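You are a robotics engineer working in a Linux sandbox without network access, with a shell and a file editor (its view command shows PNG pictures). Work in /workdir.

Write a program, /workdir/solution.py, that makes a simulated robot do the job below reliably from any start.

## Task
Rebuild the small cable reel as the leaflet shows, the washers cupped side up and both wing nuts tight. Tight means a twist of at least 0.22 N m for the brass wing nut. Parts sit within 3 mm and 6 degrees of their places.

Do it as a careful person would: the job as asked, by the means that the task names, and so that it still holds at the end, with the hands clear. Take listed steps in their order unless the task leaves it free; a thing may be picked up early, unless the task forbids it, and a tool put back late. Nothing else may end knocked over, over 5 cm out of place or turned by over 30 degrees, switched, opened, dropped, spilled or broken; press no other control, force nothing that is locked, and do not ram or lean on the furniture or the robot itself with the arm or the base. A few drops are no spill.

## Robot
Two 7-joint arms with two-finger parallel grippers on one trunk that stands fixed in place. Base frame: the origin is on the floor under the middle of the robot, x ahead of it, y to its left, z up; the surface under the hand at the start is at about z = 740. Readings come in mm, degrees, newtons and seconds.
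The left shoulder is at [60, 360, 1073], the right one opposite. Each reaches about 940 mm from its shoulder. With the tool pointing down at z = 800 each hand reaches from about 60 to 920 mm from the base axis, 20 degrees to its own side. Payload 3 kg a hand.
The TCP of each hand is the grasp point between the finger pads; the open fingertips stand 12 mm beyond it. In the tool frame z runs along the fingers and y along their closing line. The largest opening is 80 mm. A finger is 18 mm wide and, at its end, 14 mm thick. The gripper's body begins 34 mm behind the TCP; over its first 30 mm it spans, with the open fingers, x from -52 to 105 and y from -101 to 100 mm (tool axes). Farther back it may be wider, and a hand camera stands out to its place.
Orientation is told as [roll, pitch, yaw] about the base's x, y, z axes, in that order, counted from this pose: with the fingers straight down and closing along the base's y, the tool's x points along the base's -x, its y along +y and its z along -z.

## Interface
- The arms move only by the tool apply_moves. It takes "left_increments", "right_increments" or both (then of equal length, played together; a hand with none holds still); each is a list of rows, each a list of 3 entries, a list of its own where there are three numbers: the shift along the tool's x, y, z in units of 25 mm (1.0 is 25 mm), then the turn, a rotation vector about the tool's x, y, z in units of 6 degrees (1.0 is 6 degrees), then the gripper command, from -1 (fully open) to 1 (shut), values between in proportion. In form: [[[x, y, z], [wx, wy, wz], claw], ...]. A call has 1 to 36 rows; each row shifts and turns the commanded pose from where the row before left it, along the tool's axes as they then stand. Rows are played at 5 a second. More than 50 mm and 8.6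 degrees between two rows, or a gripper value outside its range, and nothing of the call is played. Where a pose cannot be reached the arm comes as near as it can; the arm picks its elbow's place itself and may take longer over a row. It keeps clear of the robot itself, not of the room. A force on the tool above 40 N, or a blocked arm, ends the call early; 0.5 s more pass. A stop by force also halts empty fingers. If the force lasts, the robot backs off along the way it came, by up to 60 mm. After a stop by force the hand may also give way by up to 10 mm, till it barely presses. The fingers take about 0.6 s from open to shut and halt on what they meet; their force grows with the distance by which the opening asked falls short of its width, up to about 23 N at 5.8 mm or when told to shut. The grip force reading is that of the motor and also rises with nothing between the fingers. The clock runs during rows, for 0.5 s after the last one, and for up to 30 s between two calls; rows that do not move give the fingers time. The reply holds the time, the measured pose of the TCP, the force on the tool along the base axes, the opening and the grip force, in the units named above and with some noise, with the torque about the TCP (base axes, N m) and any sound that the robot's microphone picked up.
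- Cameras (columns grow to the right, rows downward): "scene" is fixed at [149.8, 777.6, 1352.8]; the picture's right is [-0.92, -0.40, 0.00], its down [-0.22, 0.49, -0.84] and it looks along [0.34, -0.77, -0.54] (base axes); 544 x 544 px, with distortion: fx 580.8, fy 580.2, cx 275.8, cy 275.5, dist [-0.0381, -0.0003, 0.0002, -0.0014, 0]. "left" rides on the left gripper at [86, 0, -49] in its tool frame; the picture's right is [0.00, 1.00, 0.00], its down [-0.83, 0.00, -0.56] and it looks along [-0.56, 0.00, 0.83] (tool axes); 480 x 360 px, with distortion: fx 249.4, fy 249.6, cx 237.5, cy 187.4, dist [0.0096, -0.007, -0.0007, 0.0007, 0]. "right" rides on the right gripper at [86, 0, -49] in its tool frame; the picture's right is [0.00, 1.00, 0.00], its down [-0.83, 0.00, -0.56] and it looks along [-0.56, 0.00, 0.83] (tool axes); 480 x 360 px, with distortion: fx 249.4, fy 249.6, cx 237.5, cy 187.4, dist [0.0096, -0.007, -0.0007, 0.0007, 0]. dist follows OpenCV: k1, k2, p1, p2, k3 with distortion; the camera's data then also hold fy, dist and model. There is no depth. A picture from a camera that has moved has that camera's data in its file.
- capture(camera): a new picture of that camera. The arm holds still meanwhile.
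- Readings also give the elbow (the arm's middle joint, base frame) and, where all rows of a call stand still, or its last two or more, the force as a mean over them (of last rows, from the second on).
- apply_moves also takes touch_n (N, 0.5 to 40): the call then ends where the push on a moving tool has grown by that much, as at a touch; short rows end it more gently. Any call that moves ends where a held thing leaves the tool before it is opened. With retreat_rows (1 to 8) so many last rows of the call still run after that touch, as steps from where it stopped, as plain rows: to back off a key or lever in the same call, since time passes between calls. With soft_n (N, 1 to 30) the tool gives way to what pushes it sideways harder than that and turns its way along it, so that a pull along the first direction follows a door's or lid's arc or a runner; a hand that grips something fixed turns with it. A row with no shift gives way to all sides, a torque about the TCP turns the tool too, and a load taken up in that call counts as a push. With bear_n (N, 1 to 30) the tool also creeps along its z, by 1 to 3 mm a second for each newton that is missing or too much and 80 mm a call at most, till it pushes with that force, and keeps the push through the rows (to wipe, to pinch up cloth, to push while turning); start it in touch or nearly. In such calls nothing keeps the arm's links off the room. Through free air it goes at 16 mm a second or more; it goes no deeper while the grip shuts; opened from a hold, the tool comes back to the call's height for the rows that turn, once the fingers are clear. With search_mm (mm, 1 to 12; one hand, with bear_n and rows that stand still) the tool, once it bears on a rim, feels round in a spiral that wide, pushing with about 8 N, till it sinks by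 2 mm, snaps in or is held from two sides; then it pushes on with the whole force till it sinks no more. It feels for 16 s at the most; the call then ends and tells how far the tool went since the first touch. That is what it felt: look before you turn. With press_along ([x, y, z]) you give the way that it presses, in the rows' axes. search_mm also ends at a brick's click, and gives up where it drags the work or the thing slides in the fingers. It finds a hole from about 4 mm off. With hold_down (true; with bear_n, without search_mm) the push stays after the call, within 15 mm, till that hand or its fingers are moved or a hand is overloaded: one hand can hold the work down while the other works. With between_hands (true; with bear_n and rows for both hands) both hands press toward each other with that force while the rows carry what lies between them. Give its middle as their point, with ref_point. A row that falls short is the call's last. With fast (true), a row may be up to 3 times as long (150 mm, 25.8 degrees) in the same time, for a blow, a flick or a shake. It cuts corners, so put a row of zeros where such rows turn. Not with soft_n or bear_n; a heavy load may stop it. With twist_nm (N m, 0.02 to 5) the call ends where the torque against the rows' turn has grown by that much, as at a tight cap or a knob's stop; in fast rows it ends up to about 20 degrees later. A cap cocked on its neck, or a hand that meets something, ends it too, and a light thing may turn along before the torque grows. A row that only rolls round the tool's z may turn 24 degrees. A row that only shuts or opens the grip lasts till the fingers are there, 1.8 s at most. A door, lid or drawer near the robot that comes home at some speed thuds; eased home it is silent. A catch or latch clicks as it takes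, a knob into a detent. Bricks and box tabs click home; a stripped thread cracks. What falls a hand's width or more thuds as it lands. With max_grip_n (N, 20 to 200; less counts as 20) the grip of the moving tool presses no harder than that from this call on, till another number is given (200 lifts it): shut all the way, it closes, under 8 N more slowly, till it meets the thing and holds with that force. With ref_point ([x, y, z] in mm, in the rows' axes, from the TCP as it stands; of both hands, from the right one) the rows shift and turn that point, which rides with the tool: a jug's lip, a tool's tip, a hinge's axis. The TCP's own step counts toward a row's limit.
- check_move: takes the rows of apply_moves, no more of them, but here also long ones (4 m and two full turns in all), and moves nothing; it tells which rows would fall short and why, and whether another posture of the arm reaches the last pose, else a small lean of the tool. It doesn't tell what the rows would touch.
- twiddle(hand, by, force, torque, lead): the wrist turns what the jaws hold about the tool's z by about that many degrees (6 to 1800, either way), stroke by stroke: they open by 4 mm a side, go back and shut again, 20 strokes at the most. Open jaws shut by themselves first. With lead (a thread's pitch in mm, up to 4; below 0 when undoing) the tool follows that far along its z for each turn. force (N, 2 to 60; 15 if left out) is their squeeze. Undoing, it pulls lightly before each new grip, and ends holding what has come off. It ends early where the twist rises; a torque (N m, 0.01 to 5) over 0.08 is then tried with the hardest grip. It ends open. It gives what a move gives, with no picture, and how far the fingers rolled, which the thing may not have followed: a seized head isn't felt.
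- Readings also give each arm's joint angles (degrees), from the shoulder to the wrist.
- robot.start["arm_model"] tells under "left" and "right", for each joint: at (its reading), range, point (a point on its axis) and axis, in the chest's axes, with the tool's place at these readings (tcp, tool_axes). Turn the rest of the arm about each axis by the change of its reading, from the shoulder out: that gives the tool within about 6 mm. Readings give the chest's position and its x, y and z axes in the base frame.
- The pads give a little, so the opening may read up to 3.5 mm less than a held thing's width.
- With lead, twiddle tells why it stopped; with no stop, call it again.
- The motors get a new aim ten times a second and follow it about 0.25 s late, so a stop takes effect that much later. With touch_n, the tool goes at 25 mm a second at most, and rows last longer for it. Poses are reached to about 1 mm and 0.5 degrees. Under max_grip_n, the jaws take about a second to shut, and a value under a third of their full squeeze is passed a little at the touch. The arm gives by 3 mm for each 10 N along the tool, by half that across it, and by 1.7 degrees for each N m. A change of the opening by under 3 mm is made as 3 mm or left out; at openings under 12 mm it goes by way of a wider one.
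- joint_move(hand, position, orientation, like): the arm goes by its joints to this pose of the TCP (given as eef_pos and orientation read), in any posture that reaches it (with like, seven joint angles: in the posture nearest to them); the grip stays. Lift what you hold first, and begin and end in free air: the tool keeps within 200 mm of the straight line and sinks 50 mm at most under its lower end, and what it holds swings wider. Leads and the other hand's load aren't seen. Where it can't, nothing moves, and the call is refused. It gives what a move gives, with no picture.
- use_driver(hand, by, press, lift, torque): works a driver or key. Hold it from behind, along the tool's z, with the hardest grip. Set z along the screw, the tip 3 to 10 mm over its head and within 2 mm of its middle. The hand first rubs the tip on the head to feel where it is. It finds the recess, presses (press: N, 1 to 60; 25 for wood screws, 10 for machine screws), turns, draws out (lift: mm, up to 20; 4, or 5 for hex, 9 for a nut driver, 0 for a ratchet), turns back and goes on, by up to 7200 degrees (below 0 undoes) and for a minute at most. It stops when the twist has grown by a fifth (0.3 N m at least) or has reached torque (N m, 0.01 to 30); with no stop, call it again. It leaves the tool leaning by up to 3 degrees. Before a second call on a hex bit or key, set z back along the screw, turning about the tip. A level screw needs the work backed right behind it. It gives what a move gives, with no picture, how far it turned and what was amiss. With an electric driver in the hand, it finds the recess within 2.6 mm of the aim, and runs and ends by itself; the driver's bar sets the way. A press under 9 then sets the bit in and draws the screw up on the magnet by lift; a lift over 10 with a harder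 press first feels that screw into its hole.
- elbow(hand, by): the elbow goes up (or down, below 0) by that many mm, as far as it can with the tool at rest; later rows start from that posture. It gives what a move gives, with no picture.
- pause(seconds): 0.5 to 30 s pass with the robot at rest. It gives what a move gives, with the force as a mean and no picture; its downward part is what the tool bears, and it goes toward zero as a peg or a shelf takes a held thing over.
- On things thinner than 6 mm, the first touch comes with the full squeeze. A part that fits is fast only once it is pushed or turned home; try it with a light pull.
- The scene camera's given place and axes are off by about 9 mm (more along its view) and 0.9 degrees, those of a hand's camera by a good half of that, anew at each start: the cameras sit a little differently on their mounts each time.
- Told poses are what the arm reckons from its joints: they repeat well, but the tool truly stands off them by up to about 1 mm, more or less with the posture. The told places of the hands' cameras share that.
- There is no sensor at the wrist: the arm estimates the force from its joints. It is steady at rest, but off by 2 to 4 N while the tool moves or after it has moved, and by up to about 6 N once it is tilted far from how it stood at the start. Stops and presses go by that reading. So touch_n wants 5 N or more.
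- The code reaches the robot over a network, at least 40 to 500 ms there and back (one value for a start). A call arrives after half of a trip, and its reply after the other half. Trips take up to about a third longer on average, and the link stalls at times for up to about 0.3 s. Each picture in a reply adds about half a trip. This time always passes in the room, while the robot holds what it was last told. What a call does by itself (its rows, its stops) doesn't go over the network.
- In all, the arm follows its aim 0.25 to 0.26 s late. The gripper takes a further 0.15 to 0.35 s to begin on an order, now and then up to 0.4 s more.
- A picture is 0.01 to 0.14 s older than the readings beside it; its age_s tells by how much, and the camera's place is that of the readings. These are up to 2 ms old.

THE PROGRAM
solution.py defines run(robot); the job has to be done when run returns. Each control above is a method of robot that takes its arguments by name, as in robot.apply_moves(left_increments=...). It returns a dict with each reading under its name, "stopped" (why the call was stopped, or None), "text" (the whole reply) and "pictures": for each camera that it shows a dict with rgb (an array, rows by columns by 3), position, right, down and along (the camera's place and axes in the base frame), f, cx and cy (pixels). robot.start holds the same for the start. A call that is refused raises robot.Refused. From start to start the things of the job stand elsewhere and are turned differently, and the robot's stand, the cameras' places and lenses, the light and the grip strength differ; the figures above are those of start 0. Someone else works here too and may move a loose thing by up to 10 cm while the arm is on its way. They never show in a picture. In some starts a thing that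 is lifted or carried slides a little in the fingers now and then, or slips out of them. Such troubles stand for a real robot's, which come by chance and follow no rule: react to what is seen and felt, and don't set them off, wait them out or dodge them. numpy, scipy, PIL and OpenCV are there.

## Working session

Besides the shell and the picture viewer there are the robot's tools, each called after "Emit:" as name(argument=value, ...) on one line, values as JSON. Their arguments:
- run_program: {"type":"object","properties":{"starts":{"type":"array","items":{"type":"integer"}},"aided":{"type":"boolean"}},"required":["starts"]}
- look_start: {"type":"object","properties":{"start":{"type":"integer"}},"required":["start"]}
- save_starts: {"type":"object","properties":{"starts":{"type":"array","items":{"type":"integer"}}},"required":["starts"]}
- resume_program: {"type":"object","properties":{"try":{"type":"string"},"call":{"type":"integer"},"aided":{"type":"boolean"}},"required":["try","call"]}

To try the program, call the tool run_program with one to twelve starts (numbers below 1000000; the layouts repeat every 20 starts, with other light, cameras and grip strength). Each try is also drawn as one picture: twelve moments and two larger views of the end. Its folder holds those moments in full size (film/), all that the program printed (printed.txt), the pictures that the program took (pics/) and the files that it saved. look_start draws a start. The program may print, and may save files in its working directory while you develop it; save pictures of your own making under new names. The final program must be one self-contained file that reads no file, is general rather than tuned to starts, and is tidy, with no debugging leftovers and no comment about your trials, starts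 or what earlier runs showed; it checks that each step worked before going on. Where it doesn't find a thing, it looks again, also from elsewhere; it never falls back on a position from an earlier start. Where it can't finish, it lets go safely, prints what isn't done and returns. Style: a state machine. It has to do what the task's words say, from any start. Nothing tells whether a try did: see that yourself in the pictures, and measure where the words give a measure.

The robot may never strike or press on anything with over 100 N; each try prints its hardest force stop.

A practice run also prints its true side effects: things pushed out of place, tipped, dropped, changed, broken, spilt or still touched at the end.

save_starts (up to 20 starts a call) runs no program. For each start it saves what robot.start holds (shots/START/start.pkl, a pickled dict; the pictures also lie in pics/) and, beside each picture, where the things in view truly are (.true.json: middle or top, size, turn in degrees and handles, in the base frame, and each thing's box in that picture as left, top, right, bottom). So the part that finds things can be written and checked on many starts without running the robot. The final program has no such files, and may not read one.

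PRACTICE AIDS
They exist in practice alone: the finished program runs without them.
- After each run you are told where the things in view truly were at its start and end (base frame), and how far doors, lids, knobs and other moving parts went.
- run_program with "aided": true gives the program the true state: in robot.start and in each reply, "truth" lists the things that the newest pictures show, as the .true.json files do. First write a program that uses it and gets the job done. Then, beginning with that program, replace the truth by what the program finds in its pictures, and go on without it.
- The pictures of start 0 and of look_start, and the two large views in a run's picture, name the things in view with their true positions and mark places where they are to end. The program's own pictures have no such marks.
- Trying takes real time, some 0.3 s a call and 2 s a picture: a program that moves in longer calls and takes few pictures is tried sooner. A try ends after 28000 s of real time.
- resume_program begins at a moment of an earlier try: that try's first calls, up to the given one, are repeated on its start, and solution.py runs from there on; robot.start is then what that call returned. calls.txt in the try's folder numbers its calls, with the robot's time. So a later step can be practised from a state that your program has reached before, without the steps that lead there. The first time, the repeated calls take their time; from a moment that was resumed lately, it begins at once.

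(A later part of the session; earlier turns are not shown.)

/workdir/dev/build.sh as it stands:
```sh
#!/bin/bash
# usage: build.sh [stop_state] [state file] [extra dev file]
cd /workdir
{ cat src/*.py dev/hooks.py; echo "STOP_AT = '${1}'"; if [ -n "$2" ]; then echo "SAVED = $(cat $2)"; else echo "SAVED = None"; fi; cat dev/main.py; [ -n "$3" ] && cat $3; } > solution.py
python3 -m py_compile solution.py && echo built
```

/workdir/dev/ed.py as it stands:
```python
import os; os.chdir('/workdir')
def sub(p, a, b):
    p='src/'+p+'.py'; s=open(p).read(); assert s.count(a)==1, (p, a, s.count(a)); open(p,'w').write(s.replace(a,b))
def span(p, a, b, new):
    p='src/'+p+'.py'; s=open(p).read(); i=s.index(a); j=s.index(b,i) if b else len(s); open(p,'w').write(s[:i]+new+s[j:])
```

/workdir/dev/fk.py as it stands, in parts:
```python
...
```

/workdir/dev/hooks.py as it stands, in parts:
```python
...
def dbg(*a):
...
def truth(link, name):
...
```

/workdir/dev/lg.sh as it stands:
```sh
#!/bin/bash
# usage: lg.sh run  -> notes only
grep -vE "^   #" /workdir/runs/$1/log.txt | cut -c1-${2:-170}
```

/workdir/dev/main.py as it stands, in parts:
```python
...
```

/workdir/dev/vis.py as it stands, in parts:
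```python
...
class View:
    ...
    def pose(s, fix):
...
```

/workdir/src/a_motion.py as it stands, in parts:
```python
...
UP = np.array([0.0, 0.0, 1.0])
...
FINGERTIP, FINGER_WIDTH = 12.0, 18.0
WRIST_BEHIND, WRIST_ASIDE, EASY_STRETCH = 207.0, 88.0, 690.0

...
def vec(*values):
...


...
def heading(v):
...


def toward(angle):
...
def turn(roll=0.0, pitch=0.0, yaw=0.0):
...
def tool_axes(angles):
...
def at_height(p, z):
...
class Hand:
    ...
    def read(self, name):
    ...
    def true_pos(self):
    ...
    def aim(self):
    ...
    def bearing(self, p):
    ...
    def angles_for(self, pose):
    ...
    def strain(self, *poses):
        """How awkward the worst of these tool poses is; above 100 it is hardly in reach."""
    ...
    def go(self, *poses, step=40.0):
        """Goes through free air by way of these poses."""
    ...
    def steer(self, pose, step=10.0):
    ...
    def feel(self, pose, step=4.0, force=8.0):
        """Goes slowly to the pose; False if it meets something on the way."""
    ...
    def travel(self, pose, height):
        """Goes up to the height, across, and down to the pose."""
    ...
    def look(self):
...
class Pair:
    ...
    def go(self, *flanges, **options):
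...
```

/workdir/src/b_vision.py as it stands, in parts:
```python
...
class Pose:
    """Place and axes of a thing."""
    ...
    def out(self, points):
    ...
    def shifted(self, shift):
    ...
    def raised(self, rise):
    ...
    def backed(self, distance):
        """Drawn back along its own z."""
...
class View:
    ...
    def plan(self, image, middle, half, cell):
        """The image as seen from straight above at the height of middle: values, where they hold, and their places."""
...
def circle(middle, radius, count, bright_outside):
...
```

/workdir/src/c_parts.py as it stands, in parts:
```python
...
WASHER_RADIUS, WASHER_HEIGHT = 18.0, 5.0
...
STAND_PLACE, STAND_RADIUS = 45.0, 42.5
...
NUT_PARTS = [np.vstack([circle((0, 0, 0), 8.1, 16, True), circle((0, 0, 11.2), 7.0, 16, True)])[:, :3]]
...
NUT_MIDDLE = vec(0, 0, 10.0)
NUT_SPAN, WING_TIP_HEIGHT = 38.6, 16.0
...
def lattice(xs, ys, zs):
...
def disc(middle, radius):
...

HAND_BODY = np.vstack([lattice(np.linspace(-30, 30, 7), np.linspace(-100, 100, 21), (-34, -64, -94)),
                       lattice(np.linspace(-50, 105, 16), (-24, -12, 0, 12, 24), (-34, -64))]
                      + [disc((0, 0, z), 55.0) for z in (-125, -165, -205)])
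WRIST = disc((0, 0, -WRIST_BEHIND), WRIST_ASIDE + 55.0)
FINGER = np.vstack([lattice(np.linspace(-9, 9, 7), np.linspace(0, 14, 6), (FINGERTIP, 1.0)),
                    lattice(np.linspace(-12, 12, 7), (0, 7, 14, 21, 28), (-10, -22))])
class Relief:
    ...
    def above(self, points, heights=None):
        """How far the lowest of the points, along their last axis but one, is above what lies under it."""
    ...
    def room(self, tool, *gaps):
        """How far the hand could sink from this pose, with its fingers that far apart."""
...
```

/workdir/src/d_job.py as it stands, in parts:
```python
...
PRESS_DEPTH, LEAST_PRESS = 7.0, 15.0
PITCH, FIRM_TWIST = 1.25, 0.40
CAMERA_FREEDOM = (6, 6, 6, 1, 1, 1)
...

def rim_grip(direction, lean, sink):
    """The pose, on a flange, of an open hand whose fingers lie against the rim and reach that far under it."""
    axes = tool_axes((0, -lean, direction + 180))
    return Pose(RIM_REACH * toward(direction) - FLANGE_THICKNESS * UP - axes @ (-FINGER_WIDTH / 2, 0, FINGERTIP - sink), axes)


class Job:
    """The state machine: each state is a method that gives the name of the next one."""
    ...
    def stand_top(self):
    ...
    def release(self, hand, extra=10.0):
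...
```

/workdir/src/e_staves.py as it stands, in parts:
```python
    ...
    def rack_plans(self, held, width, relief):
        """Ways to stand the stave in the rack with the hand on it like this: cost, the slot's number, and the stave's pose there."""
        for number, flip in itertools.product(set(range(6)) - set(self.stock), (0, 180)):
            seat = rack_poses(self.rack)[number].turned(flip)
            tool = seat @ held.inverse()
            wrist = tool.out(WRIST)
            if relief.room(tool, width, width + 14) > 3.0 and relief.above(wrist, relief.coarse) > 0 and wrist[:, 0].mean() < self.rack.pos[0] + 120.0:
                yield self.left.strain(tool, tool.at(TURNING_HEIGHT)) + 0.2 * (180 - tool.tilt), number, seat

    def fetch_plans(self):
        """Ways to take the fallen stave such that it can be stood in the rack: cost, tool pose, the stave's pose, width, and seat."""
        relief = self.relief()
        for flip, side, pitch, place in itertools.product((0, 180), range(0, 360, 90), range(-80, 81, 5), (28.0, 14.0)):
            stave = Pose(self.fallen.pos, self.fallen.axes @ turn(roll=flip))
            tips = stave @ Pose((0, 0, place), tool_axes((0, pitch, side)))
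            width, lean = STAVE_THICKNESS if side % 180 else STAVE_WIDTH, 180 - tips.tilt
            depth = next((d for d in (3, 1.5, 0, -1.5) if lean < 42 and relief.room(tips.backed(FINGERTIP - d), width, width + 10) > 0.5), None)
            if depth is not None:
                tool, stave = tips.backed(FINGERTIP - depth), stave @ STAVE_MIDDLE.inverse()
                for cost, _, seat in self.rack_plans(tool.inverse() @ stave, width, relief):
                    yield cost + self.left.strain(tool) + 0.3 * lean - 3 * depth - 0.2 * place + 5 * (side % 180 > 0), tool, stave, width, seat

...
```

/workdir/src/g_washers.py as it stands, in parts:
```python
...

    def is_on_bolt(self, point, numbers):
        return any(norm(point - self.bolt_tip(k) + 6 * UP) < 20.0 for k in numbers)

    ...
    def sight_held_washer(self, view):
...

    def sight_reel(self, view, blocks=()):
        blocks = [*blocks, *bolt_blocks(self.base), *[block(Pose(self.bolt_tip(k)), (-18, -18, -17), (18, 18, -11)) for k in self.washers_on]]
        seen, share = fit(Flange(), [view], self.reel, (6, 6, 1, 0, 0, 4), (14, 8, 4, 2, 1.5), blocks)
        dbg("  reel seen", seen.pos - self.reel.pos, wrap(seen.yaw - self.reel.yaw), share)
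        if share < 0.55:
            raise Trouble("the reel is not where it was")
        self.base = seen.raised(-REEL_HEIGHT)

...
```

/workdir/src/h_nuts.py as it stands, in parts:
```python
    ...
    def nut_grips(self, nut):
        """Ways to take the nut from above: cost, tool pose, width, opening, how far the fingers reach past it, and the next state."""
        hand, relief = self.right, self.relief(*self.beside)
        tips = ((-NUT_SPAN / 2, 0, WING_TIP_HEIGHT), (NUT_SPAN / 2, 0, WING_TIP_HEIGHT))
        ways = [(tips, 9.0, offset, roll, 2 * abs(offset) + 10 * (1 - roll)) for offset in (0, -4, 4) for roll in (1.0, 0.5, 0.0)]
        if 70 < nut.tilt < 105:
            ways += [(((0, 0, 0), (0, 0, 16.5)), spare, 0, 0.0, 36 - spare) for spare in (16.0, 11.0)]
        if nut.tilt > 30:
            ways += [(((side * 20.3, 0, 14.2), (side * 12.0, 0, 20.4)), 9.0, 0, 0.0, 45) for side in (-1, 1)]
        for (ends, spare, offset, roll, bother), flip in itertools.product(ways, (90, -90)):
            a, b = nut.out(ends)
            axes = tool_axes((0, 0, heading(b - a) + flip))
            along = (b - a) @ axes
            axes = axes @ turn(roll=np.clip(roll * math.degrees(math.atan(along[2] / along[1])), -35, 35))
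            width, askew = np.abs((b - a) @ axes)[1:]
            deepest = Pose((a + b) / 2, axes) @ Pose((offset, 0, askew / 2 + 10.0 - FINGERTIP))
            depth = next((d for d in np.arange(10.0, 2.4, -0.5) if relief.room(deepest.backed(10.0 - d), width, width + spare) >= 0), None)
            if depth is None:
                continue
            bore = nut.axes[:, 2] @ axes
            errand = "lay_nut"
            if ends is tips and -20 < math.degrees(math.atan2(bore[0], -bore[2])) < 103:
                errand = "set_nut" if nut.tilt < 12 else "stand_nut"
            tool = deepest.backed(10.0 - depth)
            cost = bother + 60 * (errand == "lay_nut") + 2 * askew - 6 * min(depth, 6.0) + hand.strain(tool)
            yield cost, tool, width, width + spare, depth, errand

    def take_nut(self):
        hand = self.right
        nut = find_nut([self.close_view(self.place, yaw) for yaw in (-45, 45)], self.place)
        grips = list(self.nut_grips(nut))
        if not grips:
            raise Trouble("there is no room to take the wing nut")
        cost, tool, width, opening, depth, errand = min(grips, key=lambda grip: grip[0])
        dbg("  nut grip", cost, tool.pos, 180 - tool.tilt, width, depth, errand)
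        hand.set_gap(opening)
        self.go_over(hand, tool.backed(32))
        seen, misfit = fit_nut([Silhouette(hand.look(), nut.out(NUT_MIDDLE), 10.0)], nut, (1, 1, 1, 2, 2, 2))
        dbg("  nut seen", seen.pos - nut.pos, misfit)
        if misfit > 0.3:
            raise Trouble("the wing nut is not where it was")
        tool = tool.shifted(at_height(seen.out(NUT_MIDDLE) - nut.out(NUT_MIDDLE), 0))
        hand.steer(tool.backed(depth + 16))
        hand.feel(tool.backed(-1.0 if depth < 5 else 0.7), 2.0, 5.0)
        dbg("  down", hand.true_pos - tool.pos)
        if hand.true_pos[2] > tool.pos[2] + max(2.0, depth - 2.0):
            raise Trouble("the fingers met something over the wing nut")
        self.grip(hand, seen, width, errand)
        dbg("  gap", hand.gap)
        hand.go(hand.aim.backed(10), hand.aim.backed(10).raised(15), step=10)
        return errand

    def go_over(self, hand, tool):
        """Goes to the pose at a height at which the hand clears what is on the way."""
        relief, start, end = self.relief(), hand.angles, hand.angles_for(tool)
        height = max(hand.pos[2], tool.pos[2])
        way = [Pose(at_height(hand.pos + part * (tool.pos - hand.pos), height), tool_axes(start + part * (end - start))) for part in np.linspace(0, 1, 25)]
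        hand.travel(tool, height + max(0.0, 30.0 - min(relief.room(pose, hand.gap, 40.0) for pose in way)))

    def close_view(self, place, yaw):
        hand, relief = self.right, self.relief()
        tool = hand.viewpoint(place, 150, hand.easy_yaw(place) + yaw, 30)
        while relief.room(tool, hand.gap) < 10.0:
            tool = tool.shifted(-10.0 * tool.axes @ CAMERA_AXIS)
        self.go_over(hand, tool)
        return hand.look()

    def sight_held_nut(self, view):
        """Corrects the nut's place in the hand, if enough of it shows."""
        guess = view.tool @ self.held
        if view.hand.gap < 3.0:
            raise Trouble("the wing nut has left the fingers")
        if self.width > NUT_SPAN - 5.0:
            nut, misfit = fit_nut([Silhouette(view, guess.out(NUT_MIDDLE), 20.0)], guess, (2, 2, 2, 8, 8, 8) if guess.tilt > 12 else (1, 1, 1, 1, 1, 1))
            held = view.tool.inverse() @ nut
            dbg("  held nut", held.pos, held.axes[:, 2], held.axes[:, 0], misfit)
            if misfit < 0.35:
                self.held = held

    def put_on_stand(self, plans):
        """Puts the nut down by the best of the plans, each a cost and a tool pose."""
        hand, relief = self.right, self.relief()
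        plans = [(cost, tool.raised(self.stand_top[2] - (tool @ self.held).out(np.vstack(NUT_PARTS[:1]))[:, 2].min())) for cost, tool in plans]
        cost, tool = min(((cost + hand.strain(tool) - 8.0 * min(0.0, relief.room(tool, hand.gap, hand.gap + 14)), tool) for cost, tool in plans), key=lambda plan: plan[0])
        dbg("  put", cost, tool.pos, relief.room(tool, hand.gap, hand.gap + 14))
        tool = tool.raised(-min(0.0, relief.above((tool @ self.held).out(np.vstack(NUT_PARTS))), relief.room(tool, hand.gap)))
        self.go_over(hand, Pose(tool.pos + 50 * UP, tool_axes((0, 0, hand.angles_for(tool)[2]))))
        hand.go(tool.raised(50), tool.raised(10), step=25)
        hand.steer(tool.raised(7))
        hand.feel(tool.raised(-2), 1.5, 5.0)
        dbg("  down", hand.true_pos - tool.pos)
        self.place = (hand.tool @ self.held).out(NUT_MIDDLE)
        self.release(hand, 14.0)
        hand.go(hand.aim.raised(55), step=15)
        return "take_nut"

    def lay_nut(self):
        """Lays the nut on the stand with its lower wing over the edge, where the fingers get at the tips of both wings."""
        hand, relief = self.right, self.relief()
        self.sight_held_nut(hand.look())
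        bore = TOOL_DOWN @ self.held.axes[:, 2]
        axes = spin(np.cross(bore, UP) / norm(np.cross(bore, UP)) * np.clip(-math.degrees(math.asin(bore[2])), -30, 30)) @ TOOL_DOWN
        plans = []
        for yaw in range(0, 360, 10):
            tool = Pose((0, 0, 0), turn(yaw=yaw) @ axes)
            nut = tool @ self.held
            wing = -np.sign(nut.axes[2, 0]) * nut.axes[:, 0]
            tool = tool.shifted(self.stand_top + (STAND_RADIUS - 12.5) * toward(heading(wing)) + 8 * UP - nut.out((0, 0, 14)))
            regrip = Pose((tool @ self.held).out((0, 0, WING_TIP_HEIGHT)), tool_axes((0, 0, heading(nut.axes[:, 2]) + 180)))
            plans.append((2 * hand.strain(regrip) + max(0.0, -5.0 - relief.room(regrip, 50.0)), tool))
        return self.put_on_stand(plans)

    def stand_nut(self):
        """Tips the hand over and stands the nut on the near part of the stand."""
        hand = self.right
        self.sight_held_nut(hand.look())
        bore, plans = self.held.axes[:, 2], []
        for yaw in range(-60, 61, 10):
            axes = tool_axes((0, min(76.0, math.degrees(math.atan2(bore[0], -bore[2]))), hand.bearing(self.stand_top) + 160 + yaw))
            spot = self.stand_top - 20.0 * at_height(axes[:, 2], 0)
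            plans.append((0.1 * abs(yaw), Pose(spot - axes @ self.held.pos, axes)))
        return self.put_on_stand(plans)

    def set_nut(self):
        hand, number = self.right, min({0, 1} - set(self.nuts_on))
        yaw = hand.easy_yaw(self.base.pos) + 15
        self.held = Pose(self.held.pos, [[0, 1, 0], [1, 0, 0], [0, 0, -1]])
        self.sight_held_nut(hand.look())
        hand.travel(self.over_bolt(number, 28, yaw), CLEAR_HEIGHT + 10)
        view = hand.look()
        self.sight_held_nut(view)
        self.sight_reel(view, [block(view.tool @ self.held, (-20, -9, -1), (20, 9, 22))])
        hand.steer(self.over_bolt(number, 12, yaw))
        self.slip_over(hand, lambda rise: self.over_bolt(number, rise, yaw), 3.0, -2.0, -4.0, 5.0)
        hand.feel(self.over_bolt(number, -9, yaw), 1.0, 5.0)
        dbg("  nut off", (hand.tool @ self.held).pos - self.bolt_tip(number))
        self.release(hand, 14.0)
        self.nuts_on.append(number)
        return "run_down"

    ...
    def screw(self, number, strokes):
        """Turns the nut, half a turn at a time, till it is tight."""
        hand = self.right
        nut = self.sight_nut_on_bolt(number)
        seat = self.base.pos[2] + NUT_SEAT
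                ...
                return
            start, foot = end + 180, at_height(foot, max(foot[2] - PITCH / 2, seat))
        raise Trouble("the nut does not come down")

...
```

```bash
cd /workdir && dev/lg.sh 030_start19 150 | grep -E "fallen|fetch |check |down|held seen|off" | head -12; python3 - <<'E'
exec(open('/workdir/dev/ed.py').read())
span('h_nuts','    def put_on_stand(self, plans):','    def lay_nut(self):','')
sub('h_nuts','''        return self.put_on_stand(plans)

    def stand_nut''','''        return self.put_nut_on_stand(plans)

    def put_nut_on_stand(self, plans):
        self.lower_onto_stand(plans, NUT_PARTS[0], np.vstack(NUT_PARTS))
        self.place = (self.right.tool @ self.held).out(NUT_MIDDLE)
        self.release(self.right, 14.0)
        self.right.go(self.right.aim.raised(55), step=15)
        return "take_nut"

    def stand_nut''')
span('h_nuts','    def stand_nut(self):','    def set_nut(self):','''    def stand_nut(self):
        self.sight_held_nut(self.right.look())
        bore = self.held.axes[:, 2]
        return self.put_nut_on_stand(self.tipping_plans(min(76.0, math.degrees(math.atan2(bore[0], -bore[2]))), 20.0))

''')
span('h_nuts','    def go_over(self, hand, tool):','    def close_view','')
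sub('g_washers','    def is_on_bolt(self','''    def go_over(self, hand, tool):
        """Goes to the pose at a height at which the hand clears what is on the way."""
        relief, start, end = self.relief(), hand.angles, hand.angles_for(tool)
        height = max(hand.pos[2], tool.pos[2])
        way = [Pose(at_height(hand.pos + part * (tool.pos - hand.pos), height), tool_axes(start + part * (end - start))) for part in np.linspace(0, 1, 25)]
        hand.travel(tool, height + max(0.0, 30.0 - min(relief.room(pose, hand.gap, 40.0) for pose in way)))

    def tipping_plans(self, pitch, offset):
        """Ways to hold the thing over the stand with the hand tipped outward, that far from the middle toward the hand."""
        for yaw in range(-60, 61, 10):
            axes = tool_axes((0, pitch, self.right.bearing(self.stand_top) + 160 + yaw))
            yield 0.1 * abs(yaw), Pose(self.stand_top - offset * at_height(axes[:, 2], 0) - axes @ self.held.pos, axes)

    def lower_onto_stand(self, plans, footing, outline):
        """Sets the footing of the held thing on the stand, by the best of the plans; each is a cost and a tool pose."""
        hand, relief = self.right, self.relief()
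        plans = [(cost, tool.raised(self.stand_top[2] - (tool @ self.held).out(footing)[:, 2].min())) for cost, tool in plans]
        cost, tool = min(plans, key=lambda plan: plan[0] + hand.strain(plan[1]) - 8.0 * min(0.0, relief.room(plan[1], hand.gap, hand.gap + 14)))
        dbg("  put", cost, tool.pos, relief.room(tool, hand.gap, hand.gap + 14))
        tool = tool.raised(-min(0.0, relief.above((tool @ self.held).out(outline)), relief.room(tool, hand.gap)))
        self.go_over(hand, Pose(tool.pos + 50 * UP, tool_axes((0, 0, hand.angles_for(tool)[2]))))
        hand.go(tool.raised(50), tool.raised(10), step=25)
        hand.steer(tool.raised(7))
        hand.feel(tool.raised(-2), 1.5, 5.0)
        dbg("  down", hand.true_pos - tool.pos)

    def is_on_bolt(self''')
sub('g_washers','    def sight_reel(self, view, blocks=()):','''    def flip_washer(self):
        """Stands the washer on its edge and pushes it over."""
        hand, rim = self.right, disc((0, 0, 0), WASHER_RADIUS)
        self.lower_onto_stand(self.tipping_plans(84.0, 24.0), rim, rim)
        hand.go(hand.aim.shifted(9.0 * at_height(hand.axes[:, 2], 0) - 3.0 * UP), step=2)
        dbg("  flip", hand.true_pos, hand.read("ft_force"))
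        self.release(hand, 16.0)
        hand.go(hand.aim.raised(70), step=15)
        return "find_washer"

    def sight_reel(self, view, blocks=()):''')
E
grep -n "STATE find_washer" runs/027_start5/log.txt | head -1
cat > dev/fw.py <<'E'
_sw = Job.set_washer
_c = [0]
def _set(self):
    _c[0] += 1
    self.sight_held_washer(self.right.look())
    dbg('TRUTH', [(t['centre'], t['tilt']) for t in truth(self.link, 'washer')])
    return 'flip_washer' if _c[0] < 4 else 'take_top'
Job.set_washer = _set
E
```

```text
  fallen? [630.44 215.14 798.91] 0.4 0.84 0.36
  fallen [630.09 215.16 799.49] 0.18 0.8 -0.13
  check every row is in reach
  fetch -12.25 [630.07 215.27 836.49] [-0.18  0.01 11.08] 46.0 [552.9  352.72 838.57] [ 0.    0.   -1.45]
  down [ 0.13 -0.37  0.01]
  check every row is in reach
  held seen [ 1.13 -0.05  0.05] [ 0.65 -0.98 -0.06] 0.84
  off [ 0.47 -0.24 -0.05]
  fallen? [481.25 117.42 761.69] 89.71 0.73 0.19
  fallen [481.15 117.66 762.98] 90.46 0.69 -0.35
  check every row is in reach
  fetch 11.18 [460.57 139.85 771.92] [  0.13 -14.54 -47.22] 12.0 [672.05 341.07 831.9 ] [ -0.    75.   -91.38]
252:STATE find_washer after call 148
```

```bash
cd /workdir && python3 - <<'E'
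exec(open('/workdir/dev/ed.py').read())
sub('g_washers','self.tipping_plans(84.0, 24.0)','self.tipping_plans(84.0, 15.0)')
sub('g_washers','hand.aim.shifted(9.0 * at_height(hand.axes[:, 2], 0) - 3.0 * UP)','hand.aim.shifted(-9.0 * at_height(hand.axes[:, 2], 0) - 3.5 * UP)')
sub('g_washers','Stands the washer on its edge and pushes it over.','Stands the washer on its edge and draws it over.')
E
dev/build.sh take_top runs/027_start5/state148.txt dev/fw.py
```

```text
built
```

Emit:
resume_program(try="027_start5", call=148, aided=true)

```text
start 5: the program ran to its end; ended at 350 s after 51 calls; force stops 0; side effects: rl washer1 is still touched; picture: runs/031_start5/film.png
truly, at the start (base frame, mm): bolted reel flange middle [429.0, -28.0, 803.0], turned -24.0 degrees; reel stave middle [415.0, 357.0, 801.0], turned -7.0 degrees; reel stave middle [407.0, 289.0, 801.0], turned -7.0 degrees; reel stave middle [399.0, 221.0, 801.0], turned -7.0 degrees; reel stave middle [534.0, 343.0, 801.0], turned -7.0 degrees; reel stave middle [526.0, 275.0, 801.0], turned -7.0 degrees; reel stave middle [519.0, 208.0, 801.0], turned -7.0 degrees; loose reel flange middle [481.0, -335.0, 790.0], turned -104.0 degrees; cupped washer middle [348.0, -218.0, 761.0], turned -104.0 degrees; cupped washer middle [336.0, -269.0, 761.0], turned -104.0 degrees; brass wing nut middle [369.0, -395.0, 757.0], turned -129.0 degrees; brass wing nut middle [360.0, -326.0, 757.0], turned -180.0 degrees; leaflet middle [745.0, -95.0, 873.0], turned -93.0 degrees; stave board middle [467.0, 282.0, 750.0], turned -97.0 degrees; flange board middle [438.0, -324.0, 762.0], turned -104.0 degrees
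truly, at the end (base frame, mm): bolted reel flange middle [429.0, -28.0, 803.0], turned -24.0 degrees; reel stave middle [381.0, -61.0, 797.0], turned 35.0 degrees; reel stave middle [423.0, 30.0, 797.0], turned -85.0 degrees; reel stave middle [482.0, -52.0, 797.0], turned 155.0 degrees; reel stave middle [435.0, -85.0, 797.0], turned -85.0 degrees; reel stave middle [376.0, -3.0, 797.0], turned -25.0 degrees; reel stave middle [477.0, 6.0, 797.0], turned -144.0 degrees; loose reel flange middle [429.0, -27.0, 843.0], turned -25.0 degrees; cupped washer middle [351.0, -221.0, 761.0], turned -104.0 degrees; cupped washer middle [481.0, -336.0, 811.0], turned 69.0 degrees; brass wing nut middle [374.0, -396.0, 757.0], turned -130.0 degrees; brass wing nut middle [366.0, -328.0, 757.0], turned 180.0 degrees; flange board middle [442.0, -328.0, 762.0], turned -104.0 degrees; stave board middle [467.0, 282.0, 750.0], turned -97.0 degrees; leaflet middle [745.0, -95.0, 873.0], turned -93.0 degrees
TROUBLE flip_washer 160 the right hand did not get through: stopped in row 11 (right hand): the arm was blocked (f
END take_top
```

```bash
cd /workdir && grep -E "TRUTH|put|flip |down|washers|NEW|blocked" runs/031_start5/log.txt | cut -c1-170; grep -B4 "arm was blocked" runs/031_start5/log.txt | head -5 | cut -c1-220; python3 dev/fk.py 031_start5; grep -B3 TRUTH runs/031_start5/log.txt | grep -o "#[0-9]* capture"
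```

```text
   NEW 150 bolted reel flange [429. -28. 803.] -24.0 0
   NEW 150 reel stave [381. -61. 797.] 35.0 0
   NEW 150 reel stave [423.  30. 797.] -85.0 0
   NEW 150 reel stave [482. -52. 797.] 155.0 0
   NEW 150 reel stave [435. -85. 797.] -85.0 0
   NEW 150 reel stave [376.  -3. 797.] -25.0 0
   NEW 150 reel stave [477.   6. 797.] -144.0 0
   NEW 150 cupped washer [ 348. -218.  761.] -104.0 0
   NEW 150 cupped washer [ 336. -269.  761.] -104.0 0
   NEW 150 brass wing nut [ 371. -393.  757.] -129.0 90
   NEW 150 brass wing nut [ 363. -326.  757.] -180.0 90
   NEW 150 flange board [ 438. -324.  762.] -104.0 0
   NEW 150 stave board [467. 282. 750.] -97.0 0
  washers [array([ 348.1 , -217.79,  760.95]), array([ 335.88, -268.76,  761.4 ])]
   NEW 152 leaflet [745. -95. 873.] -93.0 0
   NEW 158 cupped washer [ 335. -269.  786.] -103.0 0
TRUTH [([348.0, -218.0, 761.0], 0), ([335.0, -269.0, 786.0], 0)]
  put 2.0 [ 466.44 -323.6   801.74] -1.85
      >> stopped in row 11 (right hand): the arm was blocked (forearm on something outside); the commanded pose is now the measured one
TROUBLE flip_washer the right hand did not get through: stopped in row 11 (right hand): the arm was blocked (forearm on something outside); the commanded pose is now the 
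TRUTH [([348.0, -218.0, 761.0], 0), ([403.0, -38.0, 1043.0], 29)]
  put 2.0 [ 466.67 -323.64  802.24] -1.35
  down [ 0.43  0.54 -1.29]
  flip [ 462.5 -319.6  802.2] [ 2.6  4.7 14.4]
   NEW 174 cupped washer [ 481. -334.  786.] -23.0 0
  washers [array([ 348.37, -218.24,  761.22]), array([ 478.25, -334.19,  792.84])]
   NEW 182 cupped washer [ 481. -334.  811.] -24.0 1
TRUTH [([351.0, -221.0, 761.0], 0), ([481.0, -334.0, 811.0], 1)]
  put 2.0 [ 463.42 -321.2   803.18] 0.88
  down [0.58 0.6  0.02]
  flip [ 457.8 -317.4  802.8] [ 1.3  7.7 11.8]
  washers [array([ 351.59, -220.36,  761.33]), array([ 478.48, -335.83,  792.16])]
TRUTH [([351.0, -221.0, 761.0], 0), ([481.0, -336.0, 811.0], 0)]
   #160 t273.9 apply r n15 p[464.8,-321.2,871.7] o[-6.5,77.8,137.9] F[-2.8,9.2,3.6] T[0.24,0.07,-0.68] g34.0/32.9 j[-63,-85,134,159,71,-13,-122] e[-33,-48,1043] 
      >> the right forearm leant on something, up to 69 N
      >> hardest press of base, trunk or arm so far: 42 N
      >> stops so far: 1
      >> stopped in row 11 (right hand): the arm was blocked (forearm on something outside); the commanded pose is now the measured one
031_start5 160 r -6.5,77.8,137.9 [-63.0, -85.0, 134.0, 159.0, 71.0, -13.0, -122.0] [ -32.  -48. 1043.] [ 248. -258.  866.] [ 464. -323.  870.]
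#158 capture
#165 capture
#182 capture
#199 capture
```

```bash
cd /workdir && python3 - <<'E'
exec(open('/workdir/dev/ed.py').read())
span('c_parts','HAND_BODY = np.vstack(','FINGER = np.vstack(','''HAND_BODY = np.vstack([lattice(np.linspace(-30, 30, 7), np.linspace(-100, 100, 21), (-34, -64, -94)),
                       lattice(np.linspace(-50, 105, 16), (-24, -12, 0, 12, 24), (-34, -64)),
                       disc((0, 0, -125), 55.0), disc((0, 0, -165), 55.0), circle((0, 0, -WRIST_BEHIND), WRIST_SWEEP, 72, True)[:, :3]])
''')
sub('a_motion','WRIST_BEHIND, WRIST_ASIDE, EASY_STRETCH = 207.0, 88.0, 690.0','WRIST_BEHIND, WRIST_ASIDE, WRIST_SWEEP, EASY_STRETCH = 207.0, 88.0, 160.0, 690.0')
sub('e_staves','''            wrist = tool.out(WRIST)
            if relief.room(tool, width, width + 14) > 3.0 and relief.above(wrist, relief.coarse) > 0 and wrist[:, 0].mean() < self.rack.pos[0] + 120.0:''','''            if relief.room(tool, width, width + 14) > 3.0 and tool.backed(WRIST_BEHIND).pos[0] < self.rack.pos[0] + 120.0:''')
sub('e_staves','range(-80, 81, 5), (28.0, 14.0)','range(-68, 69, 4), (28.0, 14.0)')
span('h_nuts','        tips = ((-NUT_SPAN','    def take_nut(self):','''        tips = ((-NUT_SPAN / 2, 0, WING_TIP_HEIGHT), (NUT_SPAN / 2, 0, WING_TIP_HEIGHT))
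        leans = (0, -8, -14, -20, -26) if nut.tilt > 12 else (0,)
        ways = [(tips, 9.0, offset, roll, lean, 2 * abs(offset) + 10 * (1 - roll)) for offset in (0, -4, 4) for roll in (1.0, 0.5, 0.0) for lean in leans]
        if 70 < nut.tilt < 105:
            ways += [(((0, 0, 0), (0, 0, 16.5)), spare, 0, 0.0, 0, 36 - spare) for spare in (16.0, 11.0)]
        if nut.tilt > 30:
            ways += [(((side * 20.3, 0, 14.2), (side * 12.0, 0, 20.4)), 9.0, 0, 0.0, 0, 45) for side in (-1, 1)]
        for (ends, spare, offset, roll, lean, bother), flip in itertools.product(ways, (90, -90)):
            a, b = nut.out(ends)
            axes = tool_axes((0, 0, heading(b - a) + flip))
            along = (b - a) @ axes
            axes = axes @ turn(roll=np.clip(roll * math.degrees(math.atan(along[2] / along[1])), -35, 35)) @ turn(pitch=lean)
            width, askew = np.abs((b - a) @ axes)[1:]
            deepest = Pose((a + b) / 2, axes) @ Pose((offset, 0, askew / 2 + 10.0 - FINGERTIP))
            depth = next((d for d in np.arange(10.0, 2.4, -0.5) if relief.room(deepest.backed(10.0 - d), width, width + spare) >= 0), None)
            if depth is None:
                continue
            errand, pitch = "lay_nut", upright_pitch(nut.axes[:, 2] @ axes)
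            if ends is tips and -20 < pitch < STEEPEST_PITCH + 26:
                errand = "set_nut" if nut.tilt < 12 else "stand_nut"
                bother += 0.8 * max(0.0, pitch - STEEPEST_PITCH - 10)
            tool = deepest.backed(10.0 - depth)
            cost = bother + 70 * (errand == "lay_nut") + 0.2 * abs(lean) + 2 * askew - 6 * min(depth, 6.0) + hand.strain(tool)
            yield cost, tool, width, width + spare, depth, errand

''')
sub('h_nuts','''        bore = self.held.axes[:, 2]
        return self.put_nut_on_stand(self.tipping_plans(min(76.0, math.degrees(math.atan2(bore[0], -bore[2]))), 20.0))''','''        return self.put_nut_on_stand(self.tipping_plans(min(STEEPEST_PITCH, upright_pitch(self.held.axes[:, 2])), 20.0))''')
sub('d_job','def rim_grip(','''def upright_pitch(axis):
    """The hand's pitch at which this axis, given in the tool's frame, points up."""
    return math.degrees(math.atan2(axis[0], -axis[2]))


def rim_grip(''')
sub('d_job','PITCH, FIRM_TWIST = 1.25, 0.40','THREAD_LEAD, FIRM_TWIST = 1.25, 0.40\nSTEEPEST_PITCH = 56.0')
sub('h_nuts','foot[2] - PITCH / 2','foot[2] - THREAD_LEAD / 2')
span('g_washers','    def flip_washer(self):','    def sight_reel','''    def flip_washer(self):
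        """Tips the washer in the fingers against the stand's edge, tips it on with the hand, and lets it fall over on the stand."""
        hand, relief, rim = self.right, self.relief(), disc((0, 0, 0), WASHER_RADIUS)
        reach, sink = 11.5, 12.5
        tools = [Pose(self.stand_top - (STAND_RADIUS + reach) * toward(yaw), tool_axes((0, 0, yaw))) for yaw in range(0, 360, 10)]
        tools = [Pose(tool.pos - tool.axes @ self.held.pos + 2.0 * UP, tool.axes) for tool in tools]
        tool = min(tools, key=lambda tool: hand.strain(tool) - min(10.0, relief.room(tool.raised(-sink), hand.gap)))
        self.go_over(hand, tool.raised(20))
        hand.steer(tool.raised(8))
        hand.feel(tool.raised(-sink), 2.0, 20.0)
        tipped = math.degrees(math.atan2(tool.pos[2] - hand.true_pos[2], reach))
        dbg("  flip", hand.true_pos, hand.read("ft_force"), tipped)
        hand.go(hand.aim.raised(30), step=10)
        self.held = Pose(self.held.pos, turn(pitch=-tipped) @ self.held.axes)
        self.sight_held_washer(hand.look())
        self.lower_onto_stand(self.tipping_plans(STEEPEST_PITCH, 0.0), rim, rim)
        self.release(hand, 16.0)
        hand.go(hand.aim.raised(70), step=15)
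        return "find_washer"

''')
E
python3 - <<'E'
exec(open('/workdir/dev/off.py').read())
print(tool_axes((0,20,30))-tool_axes((0,0,30))@turn(pitch=20))
n=turn(pitch=-40)@vec(0,0,-1); print(n, upright_pitch(n))
E
dev/build.sh take_top runs/027_start5/state148.txt dev/fw.py
```

```text
[[ 0.  0.  0.]
 [ 0.  0. -0.]
 [ 0.  0.  0.]]
[ 0.64  0.   -0.77] 40.0
built
```

Emit:
resume_program(try="027_start5", call=148, aided=true)

```text
start 5: the program ran to its end; ended at 360 s after 55 calls; force stops 0; side effects: rl washer1 is still touched; picture: runs/032_start5/film.png
truly, at the start (base frame, mm): bolted reel flange middle [429.0, -28.0, 803.0], turned -24.0 degrees; reel stave middle [415.0, 357.0, 801.0], turned -7.0 degrees; reel stave middle [407.0, 289.0, 801.0], turned -7.0 degrees; reel stave middle [399.0, 221.0, 801.0], turned -7.0 degrees; reel stave middle [534.0, 343.0, 801.0], turned -7.0 degrees; reel stave middle [526.0, 275.0, 801.0], turned -7.0 degrees; reel stave middle [519.0, 208.0, 801.0], turned -7.0 degrees; loose reel flange middle [481.0, -335.0, 790.0], turned -104.0 degrees; cupped washer middle [348.0, -218.0, 761.0], turned -104.0 degrees; cupped washer middle [336.0, -269.0, 761.0], turned -104.0 degrees; brass wing nut middle [369.0, -395.0, 757.0], turned -129.0 degrees; brass wing nut middle [360.0, -326.0, 757.0], turned -180.0 degrees; leaflet middle [745.0, -95.0, 873.0], turned -93.0 degrees; stave board middle [467.0, 282.0, 750.0], turned -97.0 degrees; flange board middle [438.0, -324.0, 762.0], turned -104.0 degrees
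truly, at the end (base frame, mm): bolted reel flange middle [429.0, -28.0, 803.0], turned -24.0 degrees; reel stave middle [381.0, -61.0, 797.0], turned 35.0 degrees; reel stave middle [423.0, 30.0, 797.0], turned -85.0 degrees; reel stave middle [482.0, -52.0, 797.0], turned 155.0 degrees; reel stave middle [435.0, -85.0, 797.0], turned -85.0 degrees; reel stave middle [376.0, -3.0, 797.0], turned -25.0 degrees; reel stave middle [477.0, 6.0, 797.0], turned -144.0 degrees; loose reel flange middle [429.0, -27.0, 843.0], turned -25.0 degrees; cupped washer middle [349.0, -218.0, 761.0], turned -103.0 degrees; cupped washer middle [482.0, -336.0, 811.0], turned -3.0 degrees; brass wing nut middle [371.0, -393.0, 757.0], turned -130.0 degrees; brass wing nut middle [363.0, -326.0, 757.0], turned -180.0 degrees; flange board middle [438.0, -324.0, 762.0], turned -103.0 degrees; stave board middle [467.0, 282.0, 750.0], turned -97.0 degrees; leaflet middle [745.0, -95.0, 873.0], turned -93.0 degrees
TROUBLE flip_washer 165 the right hand did not get through: out of reach
TROUBLE flip_washer 177 the right hand did not get through: out of reach
END take_top
```

```bash
cd /workdir; ls; ls src dev; wc -l src/*; dev/lg.sh runs/032_start5 200 | tail -60
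```

```text
__pycache__
dev
m.png
m0.png
m12.png
m18.png
m2.png
m6.png
pics
runs
shots
solution.py
src
src_v1
start0
t.py
dev:
at.py
b1.py
b2.py
b3.py
base.py
build.sh
c1.py
c2.py
c3.py
c4.py
crop.py
drop.py
e1.py
e2.py
e3.py
e4.py
ed.py
fk.py
fw.py
g1.py
hooks.py
k.py
lg.sh
ls.py
ls1.py
main.py
mont.py
n1.py
off.py
p1.py
r1.py
r2.py
s1.py
s2.py
s3.py
t1.py
t2.py
t3.py
t4.py
t5.py
tl.sh
tv.py
vis.py
vm.py
w1.py
x.py

src:
a_motion.py
b_vision.py
c_parts.py
c_parts2.py
d_job.py
e_staves.py
f_top.py
g_washers.py
h_nuts.py
i_run.py
  323 src/a_motion.py
  290 src/b_vision.py
  376 src/c_parts.py
   92 src/c_parts2.py
  181 src/d_job.py
  218 src/e_staves.py
  128 src/f_top.py
  173 src/g_washers.py
  230 src/h_nuts.py
   10 src/i_run.py
 2021 totalgrep: /workdir/runs/runs/032_start5/log.txt: No such file or directory
```

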